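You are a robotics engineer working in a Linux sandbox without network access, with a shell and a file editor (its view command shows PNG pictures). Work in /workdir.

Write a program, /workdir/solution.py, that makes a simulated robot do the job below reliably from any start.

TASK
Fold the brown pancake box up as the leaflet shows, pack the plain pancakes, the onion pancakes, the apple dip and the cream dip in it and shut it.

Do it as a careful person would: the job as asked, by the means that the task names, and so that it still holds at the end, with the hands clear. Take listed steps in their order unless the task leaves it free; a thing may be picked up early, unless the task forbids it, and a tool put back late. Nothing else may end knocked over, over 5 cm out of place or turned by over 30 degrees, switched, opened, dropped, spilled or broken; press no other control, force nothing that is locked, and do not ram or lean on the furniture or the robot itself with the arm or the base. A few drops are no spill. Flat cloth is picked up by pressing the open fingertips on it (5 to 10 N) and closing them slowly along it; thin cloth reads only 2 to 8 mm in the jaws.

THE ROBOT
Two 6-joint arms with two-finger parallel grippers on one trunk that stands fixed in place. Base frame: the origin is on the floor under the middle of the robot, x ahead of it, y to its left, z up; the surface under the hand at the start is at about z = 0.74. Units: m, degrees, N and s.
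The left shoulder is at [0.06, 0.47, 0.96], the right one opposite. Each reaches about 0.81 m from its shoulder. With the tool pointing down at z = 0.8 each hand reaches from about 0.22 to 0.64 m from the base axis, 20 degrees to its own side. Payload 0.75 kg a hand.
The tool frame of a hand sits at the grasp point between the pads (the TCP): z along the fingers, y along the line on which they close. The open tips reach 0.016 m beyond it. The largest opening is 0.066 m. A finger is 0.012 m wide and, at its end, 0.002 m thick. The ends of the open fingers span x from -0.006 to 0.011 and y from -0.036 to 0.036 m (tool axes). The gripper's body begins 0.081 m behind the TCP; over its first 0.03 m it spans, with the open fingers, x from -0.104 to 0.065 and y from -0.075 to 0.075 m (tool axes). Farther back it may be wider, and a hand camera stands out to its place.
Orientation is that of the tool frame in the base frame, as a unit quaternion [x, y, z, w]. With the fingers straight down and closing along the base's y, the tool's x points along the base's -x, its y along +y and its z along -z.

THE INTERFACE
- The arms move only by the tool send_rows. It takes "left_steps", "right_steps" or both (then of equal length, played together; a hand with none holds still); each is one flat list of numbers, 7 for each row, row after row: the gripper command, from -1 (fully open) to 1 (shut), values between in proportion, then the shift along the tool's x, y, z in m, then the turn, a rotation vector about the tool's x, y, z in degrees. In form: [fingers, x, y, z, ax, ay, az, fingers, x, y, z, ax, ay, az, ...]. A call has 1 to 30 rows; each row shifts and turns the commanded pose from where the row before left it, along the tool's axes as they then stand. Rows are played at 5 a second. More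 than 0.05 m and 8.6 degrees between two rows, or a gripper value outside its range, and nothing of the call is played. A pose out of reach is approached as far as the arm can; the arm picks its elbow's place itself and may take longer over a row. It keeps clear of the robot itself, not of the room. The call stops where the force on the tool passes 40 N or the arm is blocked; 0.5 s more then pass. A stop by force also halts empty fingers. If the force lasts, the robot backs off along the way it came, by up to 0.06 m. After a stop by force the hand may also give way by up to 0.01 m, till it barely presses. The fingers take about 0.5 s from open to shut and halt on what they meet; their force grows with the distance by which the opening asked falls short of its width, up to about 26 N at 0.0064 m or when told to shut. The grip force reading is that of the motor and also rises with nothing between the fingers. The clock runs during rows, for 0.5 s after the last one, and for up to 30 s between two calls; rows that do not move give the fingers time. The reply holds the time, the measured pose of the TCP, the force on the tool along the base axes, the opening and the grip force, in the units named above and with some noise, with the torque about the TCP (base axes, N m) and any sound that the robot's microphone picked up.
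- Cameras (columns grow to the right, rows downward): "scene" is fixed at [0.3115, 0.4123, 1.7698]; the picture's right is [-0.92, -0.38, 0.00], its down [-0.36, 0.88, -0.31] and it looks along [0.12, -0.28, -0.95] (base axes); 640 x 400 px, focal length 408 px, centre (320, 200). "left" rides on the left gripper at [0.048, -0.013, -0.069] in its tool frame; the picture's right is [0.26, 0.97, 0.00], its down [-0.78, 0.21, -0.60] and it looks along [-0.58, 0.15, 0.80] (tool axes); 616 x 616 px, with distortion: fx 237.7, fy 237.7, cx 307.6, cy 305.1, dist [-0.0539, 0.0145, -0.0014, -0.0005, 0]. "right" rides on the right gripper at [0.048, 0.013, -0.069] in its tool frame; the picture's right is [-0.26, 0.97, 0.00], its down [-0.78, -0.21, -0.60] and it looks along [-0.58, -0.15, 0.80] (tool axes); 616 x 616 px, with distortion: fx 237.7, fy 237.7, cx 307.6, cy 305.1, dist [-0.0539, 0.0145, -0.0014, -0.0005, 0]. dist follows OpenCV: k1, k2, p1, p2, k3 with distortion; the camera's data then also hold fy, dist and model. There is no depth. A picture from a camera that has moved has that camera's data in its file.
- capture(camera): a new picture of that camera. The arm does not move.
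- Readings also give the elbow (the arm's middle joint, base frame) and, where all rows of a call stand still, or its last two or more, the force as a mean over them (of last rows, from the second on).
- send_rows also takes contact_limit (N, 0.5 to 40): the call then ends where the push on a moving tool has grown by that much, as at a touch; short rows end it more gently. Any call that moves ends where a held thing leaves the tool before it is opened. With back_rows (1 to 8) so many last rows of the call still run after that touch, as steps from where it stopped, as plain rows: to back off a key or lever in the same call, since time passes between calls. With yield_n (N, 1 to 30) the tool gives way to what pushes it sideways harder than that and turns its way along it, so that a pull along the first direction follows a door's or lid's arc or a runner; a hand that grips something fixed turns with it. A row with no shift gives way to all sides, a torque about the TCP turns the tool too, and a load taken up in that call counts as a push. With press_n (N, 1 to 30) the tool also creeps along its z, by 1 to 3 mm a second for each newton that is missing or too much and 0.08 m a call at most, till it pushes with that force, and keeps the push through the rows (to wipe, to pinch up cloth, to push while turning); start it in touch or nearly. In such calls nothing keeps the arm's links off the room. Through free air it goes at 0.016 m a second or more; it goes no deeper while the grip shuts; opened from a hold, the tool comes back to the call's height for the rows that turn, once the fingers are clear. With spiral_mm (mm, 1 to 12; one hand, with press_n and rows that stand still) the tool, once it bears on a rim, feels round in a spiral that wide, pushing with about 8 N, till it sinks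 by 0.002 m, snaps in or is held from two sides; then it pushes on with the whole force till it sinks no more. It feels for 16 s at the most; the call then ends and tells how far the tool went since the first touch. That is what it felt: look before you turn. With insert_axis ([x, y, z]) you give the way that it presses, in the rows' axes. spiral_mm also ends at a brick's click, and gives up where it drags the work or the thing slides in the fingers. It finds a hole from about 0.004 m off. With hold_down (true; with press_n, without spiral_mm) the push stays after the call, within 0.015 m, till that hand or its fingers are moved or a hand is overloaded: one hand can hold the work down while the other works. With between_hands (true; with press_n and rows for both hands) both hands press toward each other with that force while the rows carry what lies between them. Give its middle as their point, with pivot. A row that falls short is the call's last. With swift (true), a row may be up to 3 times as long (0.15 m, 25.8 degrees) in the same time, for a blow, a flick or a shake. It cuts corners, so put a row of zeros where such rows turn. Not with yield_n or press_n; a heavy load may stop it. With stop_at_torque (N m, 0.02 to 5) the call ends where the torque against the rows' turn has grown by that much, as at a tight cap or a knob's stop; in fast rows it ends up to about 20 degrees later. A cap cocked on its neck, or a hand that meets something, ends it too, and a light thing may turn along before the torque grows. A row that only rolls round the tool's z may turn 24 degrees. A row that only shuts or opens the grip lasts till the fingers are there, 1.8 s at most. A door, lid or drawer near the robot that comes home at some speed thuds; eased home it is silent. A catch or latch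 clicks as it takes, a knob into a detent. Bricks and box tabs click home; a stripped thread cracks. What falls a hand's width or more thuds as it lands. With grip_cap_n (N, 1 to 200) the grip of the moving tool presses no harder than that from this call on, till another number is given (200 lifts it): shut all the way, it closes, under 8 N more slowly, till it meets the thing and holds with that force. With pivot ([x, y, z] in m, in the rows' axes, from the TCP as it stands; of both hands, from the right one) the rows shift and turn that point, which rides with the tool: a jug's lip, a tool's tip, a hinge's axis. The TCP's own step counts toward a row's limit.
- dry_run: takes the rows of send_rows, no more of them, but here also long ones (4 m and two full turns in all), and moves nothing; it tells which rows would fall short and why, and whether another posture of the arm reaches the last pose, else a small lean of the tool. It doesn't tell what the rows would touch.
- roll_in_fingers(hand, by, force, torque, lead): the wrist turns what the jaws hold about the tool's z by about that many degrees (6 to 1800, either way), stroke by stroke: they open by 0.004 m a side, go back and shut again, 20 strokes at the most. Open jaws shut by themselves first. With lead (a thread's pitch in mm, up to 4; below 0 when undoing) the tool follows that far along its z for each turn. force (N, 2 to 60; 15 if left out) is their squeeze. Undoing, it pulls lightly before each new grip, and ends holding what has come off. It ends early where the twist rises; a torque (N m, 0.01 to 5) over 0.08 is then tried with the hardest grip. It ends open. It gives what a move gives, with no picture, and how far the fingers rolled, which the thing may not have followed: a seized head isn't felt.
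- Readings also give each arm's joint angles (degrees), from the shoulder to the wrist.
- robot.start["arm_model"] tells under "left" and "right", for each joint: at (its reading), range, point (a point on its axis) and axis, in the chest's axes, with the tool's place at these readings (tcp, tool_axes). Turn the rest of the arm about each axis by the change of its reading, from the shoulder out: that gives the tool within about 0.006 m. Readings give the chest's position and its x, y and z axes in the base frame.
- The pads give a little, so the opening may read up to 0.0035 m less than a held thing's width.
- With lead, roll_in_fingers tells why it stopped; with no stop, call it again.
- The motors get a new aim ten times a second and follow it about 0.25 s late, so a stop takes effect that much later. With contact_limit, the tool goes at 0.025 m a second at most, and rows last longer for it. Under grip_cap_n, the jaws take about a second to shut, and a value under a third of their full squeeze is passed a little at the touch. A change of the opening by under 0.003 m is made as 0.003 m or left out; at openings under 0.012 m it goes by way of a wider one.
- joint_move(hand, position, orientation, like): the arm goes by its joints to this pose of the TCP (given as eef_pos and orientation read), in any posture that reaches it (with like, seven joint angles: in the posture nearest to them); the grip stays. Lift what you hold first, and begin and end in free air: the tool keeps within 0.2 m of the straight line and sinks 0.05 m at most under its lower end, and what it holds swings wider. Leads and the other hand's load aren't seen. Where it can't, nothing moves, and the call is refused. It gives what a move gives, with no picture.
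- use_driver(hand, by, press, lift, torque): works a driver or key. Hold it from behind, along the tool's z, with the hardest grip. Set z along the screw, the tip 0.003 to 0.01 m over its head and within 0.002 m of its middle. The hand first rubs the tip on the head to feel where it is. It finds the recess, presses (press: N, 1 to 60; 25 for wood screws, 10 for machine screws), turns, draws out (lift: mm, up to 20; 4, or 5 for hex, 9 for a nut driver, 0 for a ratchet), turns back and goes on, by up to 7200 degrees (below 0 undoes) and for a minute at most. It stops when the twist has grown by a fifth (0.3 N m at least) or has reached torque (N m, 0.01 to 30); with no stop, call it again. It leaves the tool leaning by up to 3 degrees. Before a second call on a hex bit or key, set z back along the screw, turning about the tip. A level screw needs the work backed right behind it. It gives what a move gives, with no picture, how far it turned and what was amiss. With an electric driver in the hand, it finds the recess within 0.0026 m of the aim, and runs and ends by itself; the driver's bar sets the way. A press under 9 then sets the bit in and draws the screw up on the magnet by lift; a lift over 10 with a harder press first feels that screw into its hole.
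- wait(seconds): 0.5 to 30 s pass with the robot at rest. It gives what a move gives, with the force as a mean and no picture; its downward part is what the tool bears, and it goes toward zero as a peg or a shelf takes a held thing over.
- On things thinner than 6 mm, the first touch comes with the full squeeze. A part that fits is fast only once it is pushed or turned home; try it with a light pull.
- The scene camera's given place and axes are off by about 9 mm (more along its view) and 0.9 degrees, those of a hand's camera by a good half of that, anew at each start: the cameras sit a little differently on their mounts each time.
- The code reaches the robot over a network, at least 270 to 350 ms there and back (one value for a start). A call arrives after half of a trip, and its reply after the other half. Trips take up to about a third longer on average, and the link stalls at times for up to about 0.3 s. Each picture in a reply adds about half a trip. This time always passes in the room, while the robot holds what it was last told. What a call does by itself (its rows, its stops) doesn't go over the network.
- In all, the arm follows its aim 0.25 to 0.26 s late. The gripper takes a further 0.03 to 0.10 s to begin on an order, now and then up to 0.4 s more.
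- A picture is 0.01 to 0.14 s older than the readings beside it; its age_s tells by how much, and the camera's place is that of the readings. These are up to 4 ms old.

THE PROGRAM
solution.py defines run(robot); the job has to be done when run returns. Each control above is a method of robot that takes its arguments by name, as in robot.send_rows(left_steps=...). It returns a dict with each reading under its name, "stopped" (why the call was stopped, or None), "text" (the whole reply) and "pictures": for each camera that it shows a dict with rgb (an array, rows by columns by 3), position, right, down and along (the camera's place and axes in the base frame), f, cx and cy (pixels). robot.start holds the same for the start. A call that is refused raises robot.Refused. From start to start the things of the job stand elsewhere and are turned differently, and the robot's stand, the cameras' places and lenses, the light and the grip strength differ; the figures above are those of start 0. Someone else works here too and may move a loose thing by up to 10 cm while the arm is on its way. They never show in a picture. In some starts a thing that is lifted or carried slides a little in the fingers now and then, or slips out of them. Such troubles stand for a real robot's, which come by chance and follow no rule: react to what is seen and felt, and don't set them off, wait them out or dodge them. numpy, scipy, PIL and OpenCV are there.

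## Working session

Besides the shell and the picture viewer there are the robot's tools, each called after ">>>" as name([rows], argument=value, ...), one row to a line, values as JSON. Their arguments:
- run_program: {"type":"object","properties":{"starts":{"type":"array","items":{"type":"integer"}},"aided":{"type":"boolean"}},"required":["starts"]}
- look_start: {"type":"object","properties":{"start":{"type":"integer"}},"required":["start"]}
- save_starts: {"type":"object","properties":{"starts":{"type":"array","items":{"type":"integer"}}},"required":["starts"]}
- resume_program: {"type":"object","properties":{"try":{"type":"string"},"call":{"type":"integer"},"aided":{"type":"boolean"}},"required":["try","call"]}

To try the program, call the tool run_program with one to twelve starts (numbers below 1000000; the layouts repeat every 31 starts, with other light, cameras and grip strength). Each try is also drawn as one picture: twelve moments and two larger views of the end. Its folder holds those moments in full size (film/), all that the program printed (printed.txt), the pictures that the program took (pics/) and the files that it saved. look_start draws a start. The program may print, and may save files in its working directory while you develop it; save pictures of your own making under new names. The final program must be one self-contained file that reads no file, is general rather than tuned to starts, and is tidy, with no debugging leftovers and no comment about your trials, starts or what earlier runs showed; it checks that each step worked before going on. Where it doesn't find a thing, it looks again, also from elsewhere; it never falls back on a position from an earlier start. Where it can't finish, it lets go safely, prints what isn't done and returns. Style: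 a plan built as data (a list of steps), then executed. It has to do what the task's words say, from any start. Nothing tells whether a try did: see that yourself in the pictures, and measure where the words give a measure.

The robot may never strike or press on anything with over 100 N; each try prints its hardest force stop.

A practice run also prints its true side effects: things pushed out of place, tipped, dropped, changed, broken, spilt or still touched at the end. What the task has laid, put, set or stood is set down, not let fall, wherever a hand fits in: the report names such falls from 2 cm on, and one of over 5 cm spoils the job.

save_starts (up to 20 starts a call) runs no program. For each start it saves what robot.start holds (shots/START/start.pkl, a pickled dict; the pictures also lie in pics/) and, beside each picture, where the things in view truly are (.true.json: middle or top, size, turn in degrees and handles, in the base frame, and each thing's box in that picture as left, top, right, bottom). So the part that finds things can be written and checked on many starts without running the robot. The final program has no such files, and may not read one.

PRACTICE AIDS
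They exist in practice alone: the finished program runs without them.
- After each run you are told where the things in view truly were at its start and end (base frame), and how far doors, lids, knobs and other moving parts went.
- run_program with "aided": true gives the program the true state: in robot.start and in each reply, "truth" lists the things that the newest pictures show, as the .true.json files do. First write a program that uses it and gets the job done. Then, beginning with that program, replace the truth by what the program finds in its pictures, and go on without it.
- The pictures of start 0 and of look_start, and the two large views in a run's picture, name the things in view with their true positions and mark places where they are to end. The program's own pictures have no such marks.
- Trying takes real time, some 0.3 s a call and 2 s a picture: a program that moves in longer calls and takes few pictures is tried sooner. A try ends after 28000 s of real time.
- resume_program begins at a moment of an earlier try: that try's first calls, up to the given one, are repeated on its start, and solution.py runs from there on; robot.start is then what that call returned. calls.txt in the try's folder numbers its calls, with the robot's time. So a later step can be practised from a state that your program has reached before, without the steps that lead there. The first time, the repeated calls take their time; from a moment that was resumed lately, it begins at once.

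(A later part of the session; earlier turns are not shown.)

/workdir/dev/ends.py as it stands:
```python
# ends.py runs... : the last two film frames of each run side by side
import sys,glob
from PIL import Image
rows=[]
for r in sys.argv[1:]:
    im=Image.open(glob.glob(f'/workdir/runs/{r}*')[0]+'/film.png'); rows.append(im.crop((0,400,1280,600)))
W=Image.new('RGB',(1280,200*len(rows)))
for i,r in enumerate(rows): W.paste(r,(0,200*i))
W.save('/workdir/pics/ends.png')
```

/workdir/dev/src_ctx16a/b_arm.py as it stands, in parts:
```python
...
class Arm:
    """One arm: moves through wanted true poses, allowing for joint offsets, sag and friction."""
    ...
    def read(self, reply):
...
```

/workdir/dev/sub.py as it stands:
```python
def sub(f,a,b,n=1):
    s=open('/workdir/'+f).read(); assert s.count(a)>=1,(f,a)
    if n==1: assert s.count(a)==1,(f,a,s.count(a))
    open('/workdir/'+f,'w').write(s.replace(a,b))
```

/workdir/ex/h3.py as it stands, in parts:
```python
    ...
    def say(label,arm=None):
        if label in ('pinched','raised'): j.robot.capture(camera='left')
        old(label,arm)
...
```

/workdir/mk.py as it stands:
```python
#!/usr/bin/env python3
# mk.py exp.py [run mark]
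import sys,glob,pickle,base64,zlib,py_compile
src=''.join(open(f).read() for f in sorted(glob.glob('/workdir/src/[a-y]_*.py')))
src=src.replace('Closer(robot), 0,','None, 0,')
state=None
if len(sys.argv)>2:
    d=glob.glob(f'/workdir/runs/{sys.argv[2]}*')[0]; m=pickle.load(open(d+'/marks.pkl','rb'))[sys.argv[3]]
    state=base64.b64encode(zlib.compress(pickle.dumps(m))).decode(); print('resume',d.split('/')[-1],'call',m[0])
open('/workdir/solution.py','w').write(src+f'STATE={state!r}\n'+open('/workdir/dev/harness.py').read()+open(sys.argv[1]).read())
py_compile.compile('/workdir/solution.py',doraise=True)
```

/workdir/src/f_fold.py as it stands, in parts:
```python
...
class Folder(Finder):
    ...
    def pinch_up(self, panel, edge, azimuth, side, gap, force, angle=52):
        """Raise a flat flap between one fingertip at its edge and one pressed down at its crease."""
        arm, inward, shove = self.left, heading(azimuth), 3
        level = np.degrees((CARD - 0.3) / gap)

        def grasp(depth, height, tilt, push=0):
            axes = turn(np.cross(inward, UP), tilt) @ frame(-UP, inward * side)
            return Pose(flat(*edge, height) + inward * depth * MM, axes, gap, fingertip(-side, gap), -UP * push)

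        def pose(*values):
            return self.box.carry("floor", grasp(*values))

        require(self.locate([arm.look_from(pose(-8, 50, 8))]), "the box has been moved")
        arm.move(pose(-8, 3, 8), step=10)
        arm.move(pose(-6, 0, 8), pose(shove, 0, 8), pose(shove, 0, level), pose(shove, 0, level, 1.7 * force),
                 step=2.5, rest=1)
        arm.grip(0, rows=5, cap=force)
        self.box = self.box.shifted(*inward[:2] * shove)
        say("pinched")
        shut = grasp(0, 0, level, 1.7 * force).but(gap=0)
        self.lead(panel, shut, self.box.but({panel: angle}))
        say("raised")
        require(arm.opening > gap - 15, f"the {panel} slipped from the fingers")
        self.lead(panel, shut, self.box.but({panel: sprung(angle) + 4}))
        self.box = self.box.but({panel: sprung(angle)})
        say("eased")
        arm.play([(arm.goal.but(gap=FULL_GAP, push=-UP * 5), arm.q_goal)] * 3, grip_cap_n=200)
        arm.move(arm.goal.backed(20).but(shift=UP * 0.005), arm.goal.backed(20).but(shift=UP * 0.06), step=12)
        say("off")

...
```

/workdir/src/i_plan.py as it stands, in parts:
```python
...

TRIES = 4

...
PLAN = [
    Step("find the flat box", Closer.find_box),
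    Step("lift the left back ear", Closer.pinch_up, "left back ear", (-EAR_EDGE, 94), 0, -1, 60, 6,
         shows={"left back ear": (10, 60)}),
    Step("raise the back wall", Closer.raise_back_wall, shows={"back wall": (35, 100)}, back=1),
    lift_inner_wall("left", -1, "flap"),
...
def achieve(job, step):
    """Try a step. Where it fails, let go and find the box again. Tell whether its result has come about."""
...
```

```bash
cd /workdir && grep -h "pinched" runs/06[0-9]*/printed.txt runs/07[0-5]*/printed.txt | awk '{print $3,$4,$5,$6}' | sort | awk '{printf "%s | ", $0; if (NR%3==0) print ""}' ; cat > ex/h4.py <<'E'
HIDE+=['rim','wall top']
def main(j):
    for a in (j.left,j.right): a.read(j.robot.start); say('now',a)
    j.left.unsure=j.right.unsure=True
    om=Arm.move
    def move(s,*poses,**k):
        if k.get('step')==2.5 and len(poses)==4:
            for n,p in enumerate(poses): om(s,p,**k); say(f'stage {n}')
        else: om(s,*poses,**k)
    Arm.move=move
    achieve(j,PLAN[3])
E
./mk.py ex/h4.py 103_start143 3
```

```text
l(-163,92,-0) e(2.0,-1.6,-0.4) F(1,3,14) op55.6 | l(-163,94,-0) e(2.2,-0.5,-0.3) F(0,-2,16) op59.2 | l(-164,93,-0) e(0.7,-1.0,-0.2) F(0,-4,12) op58.6 | 
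l(-164,93,0) e(0.9,-1.3,0.1) F(0,-2,14) op58.7 | l(-164,94,-1) e(1.2,-0.2,-1.0) F(-1,5,14) op59.7 | l(-165,92,-1) e(0.7,-1.7,-0.6) F(-1,-6,11) op59.5 | 
l(-165,94,-0) e(-0.1,0.1,-0.2) F(-0,1,14) op59.8 | l(-166,93,-0) e(-1.0,-1.3,-0.0) F(-3,-3,13) op58.6 | l(-166,93,1) e(-1.2,-0.9,1.0) F(-1,1,14) op59.4 | 
l(-167,92,-0) e(-1.8,-1.7,-0.1) F(-2,2,16) op59.5 | l(-167,93,-0) e(-1.9,-0.9,-0.2) F(-3,4,13) op59.7 | l(-167,93,0) e(-1.7,-0.7,0.3) F(-1,-4,14) op59.2 | 
l(-167,95,1) e(-1.9,1.1,0.9) F(-7,-2,21) op57.5 | l(-170,95,2) e(-4.4,1.4,1.8) F(-6,-5,19) op53.9 | l(-171,95,1) e(-5.6,0.7,1.1) F(-3,1,20) op53.6 | 
l(-238,-32,-1) e(-0.7,-0.0,-0.7) F(-1,-3,21) op65.7 | l(-239,-29,-0) e(-1.3,2.8,-0.5) F(-1,4,17) op65.1 | l(-239,-30,-1) e(-1.4,2.0,-0.8) F(-3,7,22) op65.5 | 
l(-239,-31,1) e(-1.5,0.8,0.5) F(-2,-3,27) op66.0 | l(-239,-33,-1) e(-1.5,-0.6,-0.8) F(-1,0,15) op65.7 | l(-239,-34,-0) e(-1.1,-1.8,-0.5) F(-1,1,20) op65.8 | 
l(-240,-31,0) e(-2.6,1.2,0.1) F(-1,3,18) op65.6 | l(-240,-32,-1) e(-2.5,-0.0,-0.5) F(-3,0,18) op65.5 | l(-240,-33,-0) e(-2.3,-1.0,-0.2) F(-1,-2,18) op65.5 | 
l(-240,-33,-0) e(-2.3,-1.2,-0.3) F(-3,-4,24) op65.8 | l(-240,-33,-1) e(-2.3,-1.0,-0.8) F(-3,-1,17) op65.5 | l(-241,-31,-0) e(-3.6,1.1,-0.5) F(-3,3,16) op65.5 | 
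l(-241,-32,-0) e(-2.9,-0.3,-0.3) F(-2,-1,17) op65.5 | l(-241,-32,-1) e(-3.1,-0.5,-0.6) F(-2,3,19) op65.5 | l(-241,-35,1) e(-3.0,-2.6,0.9) F(-4,-3,21) op65.9 | 
l(-242,-32,-1) e(-4.6,-0.3,-0.7) F(-3,0,21) op57.8 | l(-242,-33,1) e(-4.5,-0.8,1.1) F(-3,1,22) op62.3 | l(-242,-33,1) e(-4.6,-1.2,1.5) F(-4,4,22) op58.8 | 
l(-243,-32,0) e(-5.1,-0.1,0.5) F(-4,-0,25) op57.3 | l(-244,-31,1) e(-6.6,1.0,1.4) F(-6,-5,30) op57.5 | l(-244,-33,1) e(-6.8,-1.0,1.4) F(-4,3,22) op61.9 | 
l(52,-132,-1) e(-2.5,-0.6,-1.3) F(-1,-1,20) op65.3 | l(53,-133,-1) e(-2.1,-2.1,-0.6) F(0,-3,21) op65.1 | l(54,-133,2) e(-0.7,-2.4,1.7) F(-4,-3,28) op65.9 | 
l(54,-134,0) e(-0.9,-2.9,0.2) F(-4,-6,23) op63.5 | l(55,-133,-0) e(-0.4,-2.4,-0.1) F(-3,-5,22) op65.5 | l(55,-134,-1) e(-0.1,-2.8,-0.6) F(-2,-3,20) op65.5 | 
l(56,-135,-1) e(1.5,-4.3,-0.8) F(1,-2,24) op61.6 | l(58,-136,1) e(2.9,-5.4,0.9) F(-5,-9,25) op60.3 | l(58,-137,1) e(2.8,-6.0,0.9) F(-5,-8,26) op59.6 | 
l(58,-138,1) e(3.0,-6.6,1.1) F(-9,-13,31) op58.5 | l(58,-138,3) e(2.7,-6.9,2.8) F(-6,-10,33) op55.1 | resume 103_start143 call 70
```

>>> resume_program(try="103_start143", call=70, aided=true)

```text
start 143: the program ran to its end; ended at 207 s after 17 calls; force stops 0; side effects: cake box right inner is still touched; picture: runs/113_start143/film.png
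truly, at the start (base frame, m): brown pancake box middle [0.376, 0.162, 0.741], turned -65.0 degrees; plain pancakes middle [0.459, -0.109, 0.757], turned -67.0 degrees; brown pancake box inside top [0.38, 0.164, 0.743], turned -65.0 degrees; onion pancakes middle [0.404, -0.222, 0.757], turned -67.0 degrees; apple dip middle [0.492, -0.184, 0.757], turned -67.0 degrees; cream dip middle [0.371, -0.147, 0.757], turned -67.0 degrees; brown pancake box back wall middle [0.467, 0.205, 0.741], turned to -0.0 degrees (shut 90.0, open 0.0); brown pancake box front wall middle [0.285, 0.121, 0.741], turned to 0.0 degrees (shut 90.0, open 0.0); brown pancake box left outer wall middle [0.319, 0.285, 0.741], turned to 0.0 degrees (shut 90.0, open 0.0); brown pancake box left back ear middle [0.411, 0.323, 0.741], turned to 0.0 degrees (shut 90.0, open 0.0); brown pancake box right outer wall middle [0.432, 0.04, 0.741], turned to 0.0 degrees (shut 90.0, open 0.0); brown pancake box left wall top middle [0.305, 0.317, 0.741], turned to 0.0 degrees (shut 90.0, open 0.0); brown pancake box left front ear middle [0.231, 0.24, 0.741], turned to -0.0 degrees (shut 90.0, open 0.0); brown pancake box right back ear middle [0.521, 0.085, 0.741], turned to 0.0 degrees (shut 90.0, open 0.0); brown pancake box right front ear middle [0.341, 0.002, 0.741], turned to -0.0 degrees (shut 90.0, open 0.0); brown pancake box right wall top middle [0.447, 0.008, 0.741], turned to 0.0 degrees (shut 90.0, open 0.0)
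truly, at the end (base frame, m): brown pancake box middle [0.432, 0.301, 0.742], turned -81.0 degrees; plain pancakes middle [0.459, -0.109, 0.757], turned -67.0 degrees; brown pancake box inside top [0.436, 0.302, 0.743], turned -81.0 degrees; onion pancakes middle [0.404, -0.223, 0.757], turned -67.0 degrees; apple dip middle [0.492, -0.185, 0.757], turned -67.0 degrees; cream dip middle [0.371, -0.148, 0.757], turned -67.0 degrees; brown pancake box right inner wall middle [0.466, 0.1, 0.741], turned to 0.2 degrees (shut 90.0, open 0.0); brown pancake box right wall top middle [0.46, 0.134, 0.741], turned to 0.1 degrees (shut 90.0, open 0.0); brown pancake box right outer wall middle [0.454, 0.168, 0.742], turned to -0.4 degrees (shut 90.0, open 0.0); brown pancake box right front ear middle [0.356, 0.156, 0.743], turned to 0.7 degrees (shut 90.0, open 0.0); brown pancake box left inner wall middle [0.399, 0.501, 0.753], turned to 22.9 degrees (shut 90.0, open 0.0); brown pancake box left wall top middle [0.404, 0.469, 0.742], turned to -0.4 degrees (shut 90.0, open 0.0); brown pancake box right back ear middle [0.539, 0.186, 0.767], turned to 0.3 degrees (shut 90.0, open 0.0); brown pancake box left outer wall middle [0.41, 0.435, 0.742], turned to 0.1 degrees (shut 90.0, open 0.0); brown pancake box left back ear middle [0.493, 0.444, 0.768], turned to 6.2 degrees (shut 90.0, open 0.0); brown pancake box left front ear middle [0.313, 0.414, 0.742], turned to 0.3 degrees (shut 90.0, open 0.0)
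truly, parts that move: brown pancake box back wall turns from 90 (shut) to 0 (open) degrees: -0 at the start, -0 to -0 on the way, -0 at the end; brown pancake box front wall turns from 90 (shut) to 0 (open) degrees: 0 at the start, 0 to 0 on the way, 0 at the end; brown pancake box left outer wall turns from 90 (shut) to 0 (open) degrees: 0 at the start, 0 to 0.6 on the way, 0.1 at the end; brown pancake box left back ear turns from 90 (shut) to 0 (open) degrees: 0 at the start, 0 to 6.2 on the way, 6.2 at the end; brown pancake box right outer wall turns from 90 (shut) to 0 (open) degrees: 0 at the start, -0.7 to 0 on the way, -0.4 at the end; brown pancake box left wall top turns from 90 (shut) to 0 (open) degrees: 0 at the start, -0.4 to 0.8 on the way, -0.4 at the end; brown pancake box left front ear turns from 90 (shut) to 0 (open) degrees: -0 at the start, -0 to 0.3 on the way, 0.3 at the end; brown pancake box right back ear turns from 90 (shut) to 0 (open) degrees: 0 at the start, 0 to 0.3 on the way, 0.3 at the end
#70 now l(-200,-17,119) e(1.4,1.1,-1.2) F(-0,0,3) op65.9 | d(-7,14,1) bw~54 fw~1 lbe=6
#70 now r(207,-18,1) e(-2.3,-1.3,-1.7) F(-5,4,18) op59.9 | d(-7,14,1) bw~54 fw~1 lbe=6
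  fit [ 0.8 -0.2  0.1] 76 agree 0.98 back wall 55
#75 stage 0 l(-245,-33,1) e(-1.4,-0.7,0.9) F(-2,-1,9) op65.8 | d(-7,14,1) bw~54 fw~1 lbe=6
#76 stage 1 l(-237,-33,1) e(-2.1,-0.7,1.0) F(-2,-1,4) op66.0 | d(-7,14,1) bw~54 fw~1 lbe=6
#77 stage 2 l(-237,-33,2) e(-2.1,-0.9,1.7) F(-2,-3,4) op66.0 | d(-7,14,1) bw~54 fw~1 lbe=6
#78 stage 3 l(-237,-33,0) e(-2.3,-0.5,0.4) F(-3,-3,17) op66.0 | d(-6,13,1) bw~54 fw~1 lbe=6
#79 pinched l(-240,-32,0) e(-2.5,-0.5,0.3) F(-2,1,20) op65.5 | d(-9,13,1) bw~54 fw~1 lbe=6
#80 raised l(-217,-32,53) e(-2.8,0.2,1.7) F(-4,-0,19) op60.5 | d(-9,13,1) bw~54 fw~1 lbe=6 liw=52
#81 eased l(-235,-32,30) e(-3.9,0.1,1.1) F(-1,5,10) op60.5 | d(-9,13,1) bw~54 fw~1 lbe=6 liw=27
#83 off l(-222,-32,106) e(1.4,-0.3,-0.7) F(1,0,-7) op66.0 | d(-9,13,1) bw~54 fw~1 lbe=6 liw=23
  fit [-1.6  2.7 -0.1] 224 agree 1.00 left inner 24 back wall 54
#87 looked l(-197,-19,119) e(0.2,0.2,-0.9) F(1,-2,3) op66.0 | d(-6,15,1) bw~54 fw~1 lbe=6 liw=23
== end  #87 t=207 d(-6,15,1) bw~54 fw~1 lbe=6 liw=23
```

```bash
cd /workdir && python3 - <<'E'
exec(open('/workdir/dev/sub.py').read())
sub('src/f_fold.py','''        arm.move(pose(-6, 0, 8), pose(shove, 0, 8), pose(shove, 0, level), pose(shove, 0, level, 1.7 * force),
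                 step=2.5, rest=1)
''','''        for stage in [(-6, 0, 8), (shove, 0, 8), (shove, 0, level), (shove, 0, level, 1.7 * force)]:
            arm.move(pose(*stage), step=2.5, rest=1)
''')
sub('src/i_plan.py','TRIES = 4','TRIES = 5')
E
(FAST=1 T=1 timeout 300 python3 dev/mock.py ex/part.py 9 | tail -1 & FAST=1 T=1 RETRY=1 timeout 400 python3 dev/mock.py ex/part.py 13 | tail -1; wait); ./fin.py; md5sum solution.py; wc -l solution.py; grep -n "say(\|# dev\|truth\|open(" solution.py; awk 'length>120' solution.py | wc -l; python3 -m pyflakes solution.py 2>&1 | head; diff dev/solution_03ba477b.py solution.py; rm -rf dev/src_ctx16b; cp -r src dev/src_ctx16b
```

```text
DONE [np.True_, np.True_, np.True_, np.True_]
DONE [np.True_, np.True_, np.True_, np.True_]
1691 lines
05a9f3fd9c09614af808798fac20dd40  solution.py
1688 solution.py
0
python3.13: No module named pyflakes
474a475,479
>     def astray(self, other, mm, degrees):
>         """Whether it stands further than this from another box's place, or is turned further from it."""
>         return (np.hypot(self.x - other.x, self.y - other.y) > mm * MM
>                 or abs((self.yaw - other.yaw + 180) % 360 - 180) > degrees)
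> 
933a939,950
> def by_faces(spot, slant, gap=0):
>     """The fingers on both faces of a flap at the box's left end, in its flat coordinates."""
>     return Pose(flat(*spot, CARD / 2), pointing(-slant, 0), gap, PAD)
> 
> 
> def way_in(box, flap, spot, slant):
>     """The poses that bring the open fingers round a raised flap."""
>     around = box.carry(flap, by_faces(spot, slant, 44))
>     run_up = -unit(around.axes[:, 2] * [1, 1, 0]) * 0.05
>     return around.but(shift=run_up + UP * 0.06), around.but(shift=run_up + UP * 0.004), around
> 
> 
972,973c989,990
<         arm.move(pose(-6, 0, 8), pose(shove, 0, 8), pose(shove, 0, level), pose(shove, 0, level, 1.7 * force),
<                  step=2.5, rest=1)
---
>         for stage in [(-6, 0, 8), (shove, 0, 8), (shove, 0, level), (shove, 0, level, 1.7 * force)]:
>             arm.move(pose(*stage), step=2.5, rest=1)
983a1001,1011
>     def take_flap(self, flap, spot, slants):
>         """Grip a raised flap at the first of these slants that the arm manages with ease, else at the last."""
>         arm, self.box = self.left, self.box.but({flap: 42})
>         slant = next((slant for slant in slants if arm.slack(*way_in(self.box, flap, spot, slant)) > 4), slants[-1])
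>         above, *lower = way_in(self.box, flap, spot, slant)
>         arm.travel(above)
>         arm.move(*lower, step=10)
>         arm.grip(0, rows=4)
>         require(arm.opening > 0.8, f"the {flap} was missed")
>         return slant
> 
986,1001c1014,1015
<         arm, ear = self.left, "left back ear"
< 
<         def grasp(slant, gap=0):
<             return Pose(flat(-136, 106, CARD / 2), pointing(-slant, 0), gap, PAD)
< 
<         def way_in(slant):
<             around = self.box.carry(ear, grasp(slant, 44))
<             run_up = -unit(around.axes[:, 2] * [1, 1, 0]) * 0.05
<             return around.but(shift=run_up + UP * 0.06), around.but(shift=run_up + UP * 0.004), around
< 
<         self.box = self.box.but({ear: 42})
<         slant = next((slant for slant in (40, 30, 20, 10, 0, -10) if arm.slack(*way_in(slant)) > 4), -20)
<         arm.travel(way_in(slant)[0])
<         arm.move(*way_in(slant)[1:], step=10)
<         arm.grip(0, rows=4)
<         require(arm.opening > 0.8, f"the {ear} was missed")
---
>         arm, ear, spot = self.left, "left back ear", (-136, 106)
>         slant, grasp = self.take_flap(ear, spot, range(40, -30, -10)), by_faces(spot, 40)
1003c1017
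<         turned = self.box.but({ear: 42}, y=BENCH.y, yaw=BENCH.yaw)
---
>         turned = self.box.but(y=BENCH.y, yaw=BENCH.yaw)
1005c1019
<         self.lead(ear, grasp(slant), turned, lift=2)
---
>         self.lead(ear, by_faces(spot, slant), turned, lift=2)
1008c1022
<             arm.move(turned.carry(ear, grasp(40, 12)))
---
>             arm.move(turned.carry(ear, grasp.but(gap=12)))
1011,1012c1025,1026
<             self.lead(ear, grasp(40), turned.but({"back wall": wall, ear: angle}), lift=4)
<         self.lead(ear, grasp(40), self.box.but(x=BENCH.x), lift=4)
---
>             self.lead(ear, grasp, turned.but({"back wall": wall, ear: angle}), lift=4)
>         self.lead(ear, grasp, self.box.but(x=BENCH.x), lift=4)
1015c1029
<         self.lead(ear, grasp(40), *[self.box.but({"back wall": w, ear: e}) for w, e in over_and_back], lift=2)
---
>         self.lead(ear, grasp, *[self.box.but({"back wall": w, ear: e}) for w, e in over_and_back], lift=2)
1020a1035,1059
>     def draw_to_bench(self):
>         """Take the box by its raised inner wall and put it back where its first end is folded."""
>         flap, spot, resting = "left inner", (-208, 0), self.box.folds["left inner"]
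>         slant = self.take_flap(flap, spot, (0, 10, -10, 20, -20, 30))
>         self.lead(flap, by_faces(spot, slant), self.box.but(x=BENCH.x, y=BENCH.y, yaw=BENCH.yaw), lift=2)
>         self.left.grip(44)
>         self.left.move(*reversed(way_in(self.box, flap, spot, slant)), step=10)
>         self.box = self.box.but({flap: resting})
>         self.inspect(flap)
> 
>     def secure(self, where):
>         """Have the box held in this way, or not at all. Where it has strayed, put it back and hold it anew."""
>         handle = self.box.folds["left inner"] > 8 and self.box.folds["left outer"] < 15
>         strayed = where == "flap" and handle and self.box.astray(BENCH, 25, 7)
>         missed = self.held and np.linalg.norm(self.box.local(self.holder.goal.place) - HOLDS[self.held][0]) > 30
>         if where != self.held or strayed or missed:
>             if self.held:
>                 self.unhold()
>             if not self.seen:
>                 self.inspect()
>             if strayed:
>                 self.draw_to_bench()
>             if where:
>                 self.hold(where)
> 
1220,1221c1259
<         angle = (self.box.yaw - onto.yaw + 90) % 360 - 90
<         astray = abs(angle) > 4 or np.hypot(self.box.x - onto.x, self.box.y - onto.y) > 12 * MM
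---
>         astray = self.box.astray(onto, 12, 4)
1223c1261
<             self.carry_box(onto.x, onto.y, angle)
---
>             self.carry_box(onto.x, onto.y, (self.box.yaw - onto.yaw + 90) % 360 - 90)
1547c1585
< TRIES = 4
---
> TRIES = 5
1613,1619c1651
<     if step.hold != job.held:
<         if job.held:
<             job.unhold()
<         if not job.seen:
<             job.inspect()
<         if step.hold:
<             job.hold(step.hold)
---
>     job.secure(step.hold)
```

>>> run_program(starts=[255,190,170])

```text
start 255: the program ran to its end; ended at 1710 s after 684 calls; force stops 0; side effects: none; picture: runs/114_start255/film.png
truly, at the start (base frame, m): brown pancake box middle [0.345, 0.21, 0.741], turned -85.0 degrees; plain pancakes middle [0.447, -0.105, 0.757], turned -23.0 degrees; brown pancake box inside top [0.349, 0.211, 0.743], turned -85.0 degrees; onion pancakes middle [0.485, -0.226, 0.757], turned -23.0 degrees; apple dip middle [0.522, -0.137, 0.757], turned -23.0 degrees; cream dip middle [0.409, -0.194, 0.757], turned -23.0 degrees; small red tray middle [0.466, -0.165, 0.746], turned -23.0 degrees; brown pancake box right outer wall middle [0.357, 0.076, 0.741], turned to 0.0 degrees (shut 90.0, open 0.0); brown pancake box right wall top middle [0.36, 0.041, 0.741], turned to 0.0 degrees (shut 90.0, open 0.0); brown pancake box right inner wall middle [0.363, 0.007, 0.741], turned to 0.0 degrees (shut 90.0, open 0.0); brown pancake box right front ear middle [0.258, 0.071, 0.741], turned to -0.0 degrees (shut 90.0, open 0.0); brown pancake box right back ear middle [0.456, 0.089, 0.741], turned to 0.0 degrees (shut 90.0, open 0.0); brown pancake box front wall middle [0.245, 0.202, 0.741], turned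 to 0.0 degrees (shut 90.0, open 0.0); brown pancake box back wall middle [0.446, 0.219, 0.741], turned to -0.0 degrees (shut 90.0, open 0.0); brown pancake box right lid wing middle [0.556, 0.113, 0.741], turned to 0.0 degrees (shut 90.0, open 0.0); brown pancake box left outer wall middle [0.333, 0.345, 0.741], turned to 0.0 degrees (shut 90.0, open 0.0)
truly, at the end (base frame, m): brown pancake box middle [0.426, 0.203, 0.741], turned -87.0 degrees; small red tray middle [0.466, -0.165, 0.746], turned -23.0 degrees; brown pancake box left wall top middle [0.421, 0.303, 0.804], turned to 94.2 degrees (shut 90.0, open 0.0); brown pancake box left outer wall middle [0.421, 0.307, 0.773], turned to 89.6 degrees (shut 90.0, open 0.0); brown pancake box left lid wing middle [0.42, 0.296, 0.778], turned to 89.0 degrees (shut 90.0, open 0.0); brown pancake box left inner wall middle [0.421, 0.3, 0.773], turned to 85.2 degrees (shut 90.0, open 0.0); brown pancake box lid middle [0.427, 0.203, 0.802], turned to 90.8 degrees (shut 90.0, open 0.0); brown pancake box front wall middle [0.357, 0.199, 0.773], turned to 89.2 degrees (shut 90.0, open 0.0); brown pancake box right wall top middle [0.432, 0.103, 0.804], turned to 93.7 degrees (shut 90.0, open 0.0); brown pancake box right outer wall middle [0.432, 0.1, 0.773], turned to 89.6 degrees (shut 90.0, open 0.0); brown pancake box right inner wall middle [0.432, 0.107, 0.773], turned to 85.6 degrees (shut 90.0, open 0.0); brown pancake box back wall middle [0.495, 0.207, 0.773], turned to 91.2 degrees (shut 90.0, open 0.0)
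truly, parts that move: brown pancake box right outer wall turns from 90 (shut) to 0 (open) degrees: 0 at the start, -5.5 to 90.4 on the way, 89.6 at the end; brown pancake box right wall top turns from 90 (shut) to 0 (open) degrees: 0 at the start, -0.4 to 96.3 on the way, 93.7 at the end; brown pancake box right inner wall turns from 90 (shut) to 0 (open) degrees: 0 at the start, 0 to 112.1 on the way, 85.6 at the end; brown pancake box right front ear turns from 90 (shut) to 0 (open) degrees: -0 at the start, -35 to 171.1 on the way, 89.6 at the end; brown pancake box right back ear turns from 90 (shut) to 0 (open) degrees: 0 at the start, -35.9 to 155.6 on the way, 89.6 at the end; brown pancake box front wall turns from 90 (shut) to 0 (open) degrees: 0 at the start, 0 to 150.8 on the way, 89.2 at the end; brown pancake box back wall turns from 90 (shut) to 0 (open) degrees: -0 at the start, -0 to 152.7 on the way, 91.2 at the end; brown pancake box right lid wing turns from 90 (shut) to 0 (open) degrees: 0 at the start, 0 to 169.3 on the way, 89.9 at the end
Could not pack the apple dip: the apple dip has been moved.
The box is folded, packed and shut.

start 190: the program ran to its end; ended at 1669 s after 678 calls; force stops 0; side effects: none; picture: runs/114_start190/film.png
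truly, at the start (base frame, m): brown pancake box middle [0.337, 0.255, 0.741], turned -106.0 degrees; plain pancakes middle [0.461, -0.217, 0.757], turned -168.0 degrees; brown pancake box inside top [0.341, 0.254, 0.743], turned -106.0 degrees; onion pancakes middle [0.361, -0.14, 0.757], turned -168.0 degrees; apple dip middle [0.38, -0.234, 0.757], turned -168.0 degrees; cream dip middle [0.442, -0.123, 0.757], turned -168.0 degrees; brown pancake box right outer wall middle [0.3, 0.125, 0.741], turned to 0.0 degrees (shut 90.0, open 0.0); small red tray middle [0.411, -0.179, 0.746], turned -168.0 degrees; brown pancake box right wall top middle [0.291, 0.091, 0.741], turned to 0.0 degrees (shut 90.0, open 0.0); brown pancake box right back ear middle [0.397, 0.102, 0.741], turned to 0.0 degrees (shut 90.0, open 0.0); brown pancake box right inner wall middle [0.281, 0.058, 0.741], turned to 0.0 degrees (shut 90.0, open 0.0); brown pancake box right front ear middle [0.206, 0.155, 0.741], turned to -0.0 degrees (shut 90.0, open 0.0); brown pancake box back wall middle [0.434, 0.227, 0.741], turned to -0.0 degrees (shut 90.0, open 0.0); brown pancake box front wall middle [0.24, 0.282, 0.741], turned to 0.0 degrees (shut 90.0, open 0.0); brown pancake box right lid wing middle [0.499, 0.089, 0.741], turned to 0.0 degrees (shut 90.0, open 0.0); brown pancake box lid middle [0.529, 0.201, 0.741], turned to 0.0 degrees (shut 90.0, open 0.0)
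truly, at the end (base frame, m): brown pancake box middle [0.414, 0.204, 0.741], turned -87.0 degrees; small red tray middle [0.411, -0.179, 0.746], turned -168.0 degrees; brown pancake box left wall top middle [0.408, 0.304, 0.804], turned to 94.2 degrees (shut 90.0, open 0.0); brown pancake box left outer wall middle [0.407, 0.308, 0.773], turned to 89.6 degrees (shut 90.0, open 0.0); brown pancake box left lid wing middle [0.407, 0.297, 0.778], turned to 89.0 degrees (shut 90.0, open 0.0); brown pancake box left inner wall middle [0.408, 0.301, 0.773], turned to 85.2 degrees (shut 90.0, open 0.0); brown pancake box lid middle [0.414, 0.204, 0.802], turned to 90.8 degrees (shut 90.0, open 0.0); brown pancake box front wall middle [0.344, 0.2, 0.773], turned to 89.2 degrees (shut 90.0, open 0.0); brown pancake box right wall top middle [0.42, 0.104, 0.804], turned to 93.8 degrees (shut 90.0, open 0.0); brown pancake box right outer wall middle [0.42, 0.101, 0.773], turned to 89.6 degrees (shut 90.0, open 0.0); brown pancake box right inner wall middle [0.419, 0.108, 0.773], turned to 85.6 degrees (shut 90.0, open 0.0); brown pancake box right lid wing middle [0.418, 0.113, 0.778], turned to 90.0 degrees (shut 90.0, open 0.0); brown pancake box back wall middle [0.482, 0.209, 0.773], turned to 91.1 degrees (shut 90.0, open 0.0)
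truly, parts that move: brown pancake box right outer wall turns from 90 (shut) to 0 (open) degrees: 0 at the start, -2.5 to 90.4 on the way, 89.6 at the end; brown pancake box right wall top turns from 90 (shut) to 0 (open) degrees: 0 at the start, -0.3 to 97.9 on the way, 93.8 at the end; brown pancake box right back ear turns from 90 (shut) to 0 (open) degrees: 0 at the start, -18.2 to 155.4 on the way, 89.6 at the end; brown pancake box right inner wall turns from 90 (shut) to 0 (open) degrees: 0 at the start, 0 to 111.9 on the way, 85.6 at the end; brown pancake box right front ear turns from 90 (shut) to 0 (open) degrees: -0 at the start, -33.4 to 171.5 on the way, 89.6 at the end; brown pancake box back wall turns from 90 (shut) to 0 (open) degrees: -0 at the start, -0.1 to 151.6 on the way, 91.1 at the end; brown pancake box front wall turns from 90 (shut) to 0 (open) degrees: 0 at the start, 0 to 150.3 on the way, 89.2 at the end; brown pancake box right lid wing turns from 90 (shut) to 0 (open) degrees: 0 at the start, 0 to 169 on the way, 90 at the end
Could not lift the left inner wall: the left inner slipped from the fingers.
The box is folded, packed and shut.

start 170: the program ran to its end; ended at 1607 s after 635 calls; force stops 0; side effects: none; picture: runs/114_start170/film.png
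truly, at the start (base frame, m): brown pancake box middle [0.382, 0.226, 0.741], turned -58.0 degrees; plain pancakes middle [0.502, -0.203, 0.757], turned 166.0 degrees; brown pancake box inside top [0.386, 0.228, 0.743], turned -58.0 degrees; onion pancakes middle [0.446, -0.09, 0.757], turned 166.0 degrees; apple dip middle [0.423, -0.183, 0.757], turned 166.0 degrees; cream dip middle [0.525, -0.11, 0.757], turned 166.0 degrees; small red tray middle [0.474, -0.147, 0.746], turned 166.0 degrees; brown pancake box right front ear middle [0.367, 0.062, 0.741], turned to -0.0 degrees (shut 90.0, open 0.0); brown pancake box front wall middle [0.297, 0.173, 0.741], turned to 0.0 degrees (shut 90.0, open 0.0); brown pancake box right inner wall middle [0.49, 0.052, 0.741], turned to 0.0 degrees (shut 90.0, open 0.0); brown pancake box right wall top middle [0.472, 0.082, 0.741], turned to 0.0 degrees (shut 90.0, open 0.0); brown pancake box right outer wall middle [0.454, 0.111, 0.741], turned to 0.0 degrees (shut 90.0, open 0.0); brown pancake box left front ear middle [0.229, 0.285, 0.741], turned to -0.0 degrees (shut 90.0, open 0.0); brown pancake box left outer wall middle [0.311, 0.34, 0.741], turned to 0.0 degrees (shut 90.0, open 0.0); brown pancake box left wall top middle [0.293, 0.37, 0.741], turned to 0.0 degrees (shut 90.0, open 0.0); brown pancake box back wall middle [0.468, 0.279, 0.741], turned to -0.0 degrees (shut 90.0, open 0.0)
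truly, at the end (base frame, m): brown pancake box middle [0.413, 0.195, 0.741], turned -87.0 degrees; brown pancake box left wall top middle [0.408, 0.295, 0.804], turned to 93.7 degrees (shut 90.0, open 0.0); small red tray middle [0.474, -0.147, 0.746], turned 166.0 degrees; brown pancake box left outer wall middle [0.407, 0.298, 0.773], turned to 89.6 degrees (shut 90.0, open 0.0); brown pancake box left lid wing middle [0.407, 0.287, 0.778], turned to 89.0 degrees (shut 90.0, open 0.0); brown pancake box left inner wall middle [0.408, 0.291, 0.773], turned to 85.7 degrees (shut 90.0, open 0.0); brown pancake box lid middle [0.414, 0.195, 0.802], turned to 90.8 degrees (shut 90.0, open 0.0); brown pancake box front wall middle [0.344, 0.191, 0.773], turned to 89.2 degrees (shut 90.0, open 0.0); brown pancake box right wall top middle [0.419, 0.095, 0.804], turned to 93.9 degrees (shut 90.0, open 0.0); brown pancake box right outer wall middle [0.419, 0.092, 0.773], turned to 89.6 degrees (shut 90.0, open 0.0); brown pancake box right lid wing middle [0.418, 0.103, 0.778], turned to 89.0 degrees (shut 90.0, open 0.0); brown pancake box right inner wall middle [0.419, 0.099, 0.773], turned to 85.4 degrees (shut 90.0, open 0.0); brown pancake box back wall middle [0.482, 0.199, 0.773], turned to 91.1 degrees (shut 90.0, open 0.0)
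truly, parts that move: brown pancake box right front ear turns from 90 (shut) to 0 (open) degrees: -0 at the start, -29.8 to 171.5 on the way, 89.6 at the end; brown pancake box front wall turns from 90 (shut) to 0 (open) degrees: 0 at the start, 0 to 149.3 on the way, 89.2 at the end; brown pancake box right inner wall turns from 90 (shut) to 0 (open) degrees: 0 at the start, 0 to 113.2 on the way, 85.4 at the end; brown pancake box right wall top turns from 90 (shut) to 0 (open) degrees: 0 at the start, -0.3 to 97 on the way, 93.9 at the end; brown pancake box right outer wall turns from 90 (shut) to 0 (open) degrees: 0 at the start, -4.7 to 90.4 on the way, 89.6 at the end; brown pancake box left front ear turns from 90 (shut) to 0 (open) degrees: -0 at the start, -29.8 to 158.9 on the way, 89.6 at the end; brown pancake box left outer wall turns from 90 (shut) to 0 (open) degrees: 0 at the start, -0.6 to 90.5 on the way, 89.6 at the end; brown pancake box left wall top turns from 90 (shut) to 0 (open) degrees: 0 at the start, -0.2 to 98 on the way, 93.7 at the end
The box is folded, packed and shut.
```

```bash
cd /workdir; python3 dev/ends.py 106_start196 106_start160 114_start255 114_start190 114_start170
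```

```text
(no output)
```

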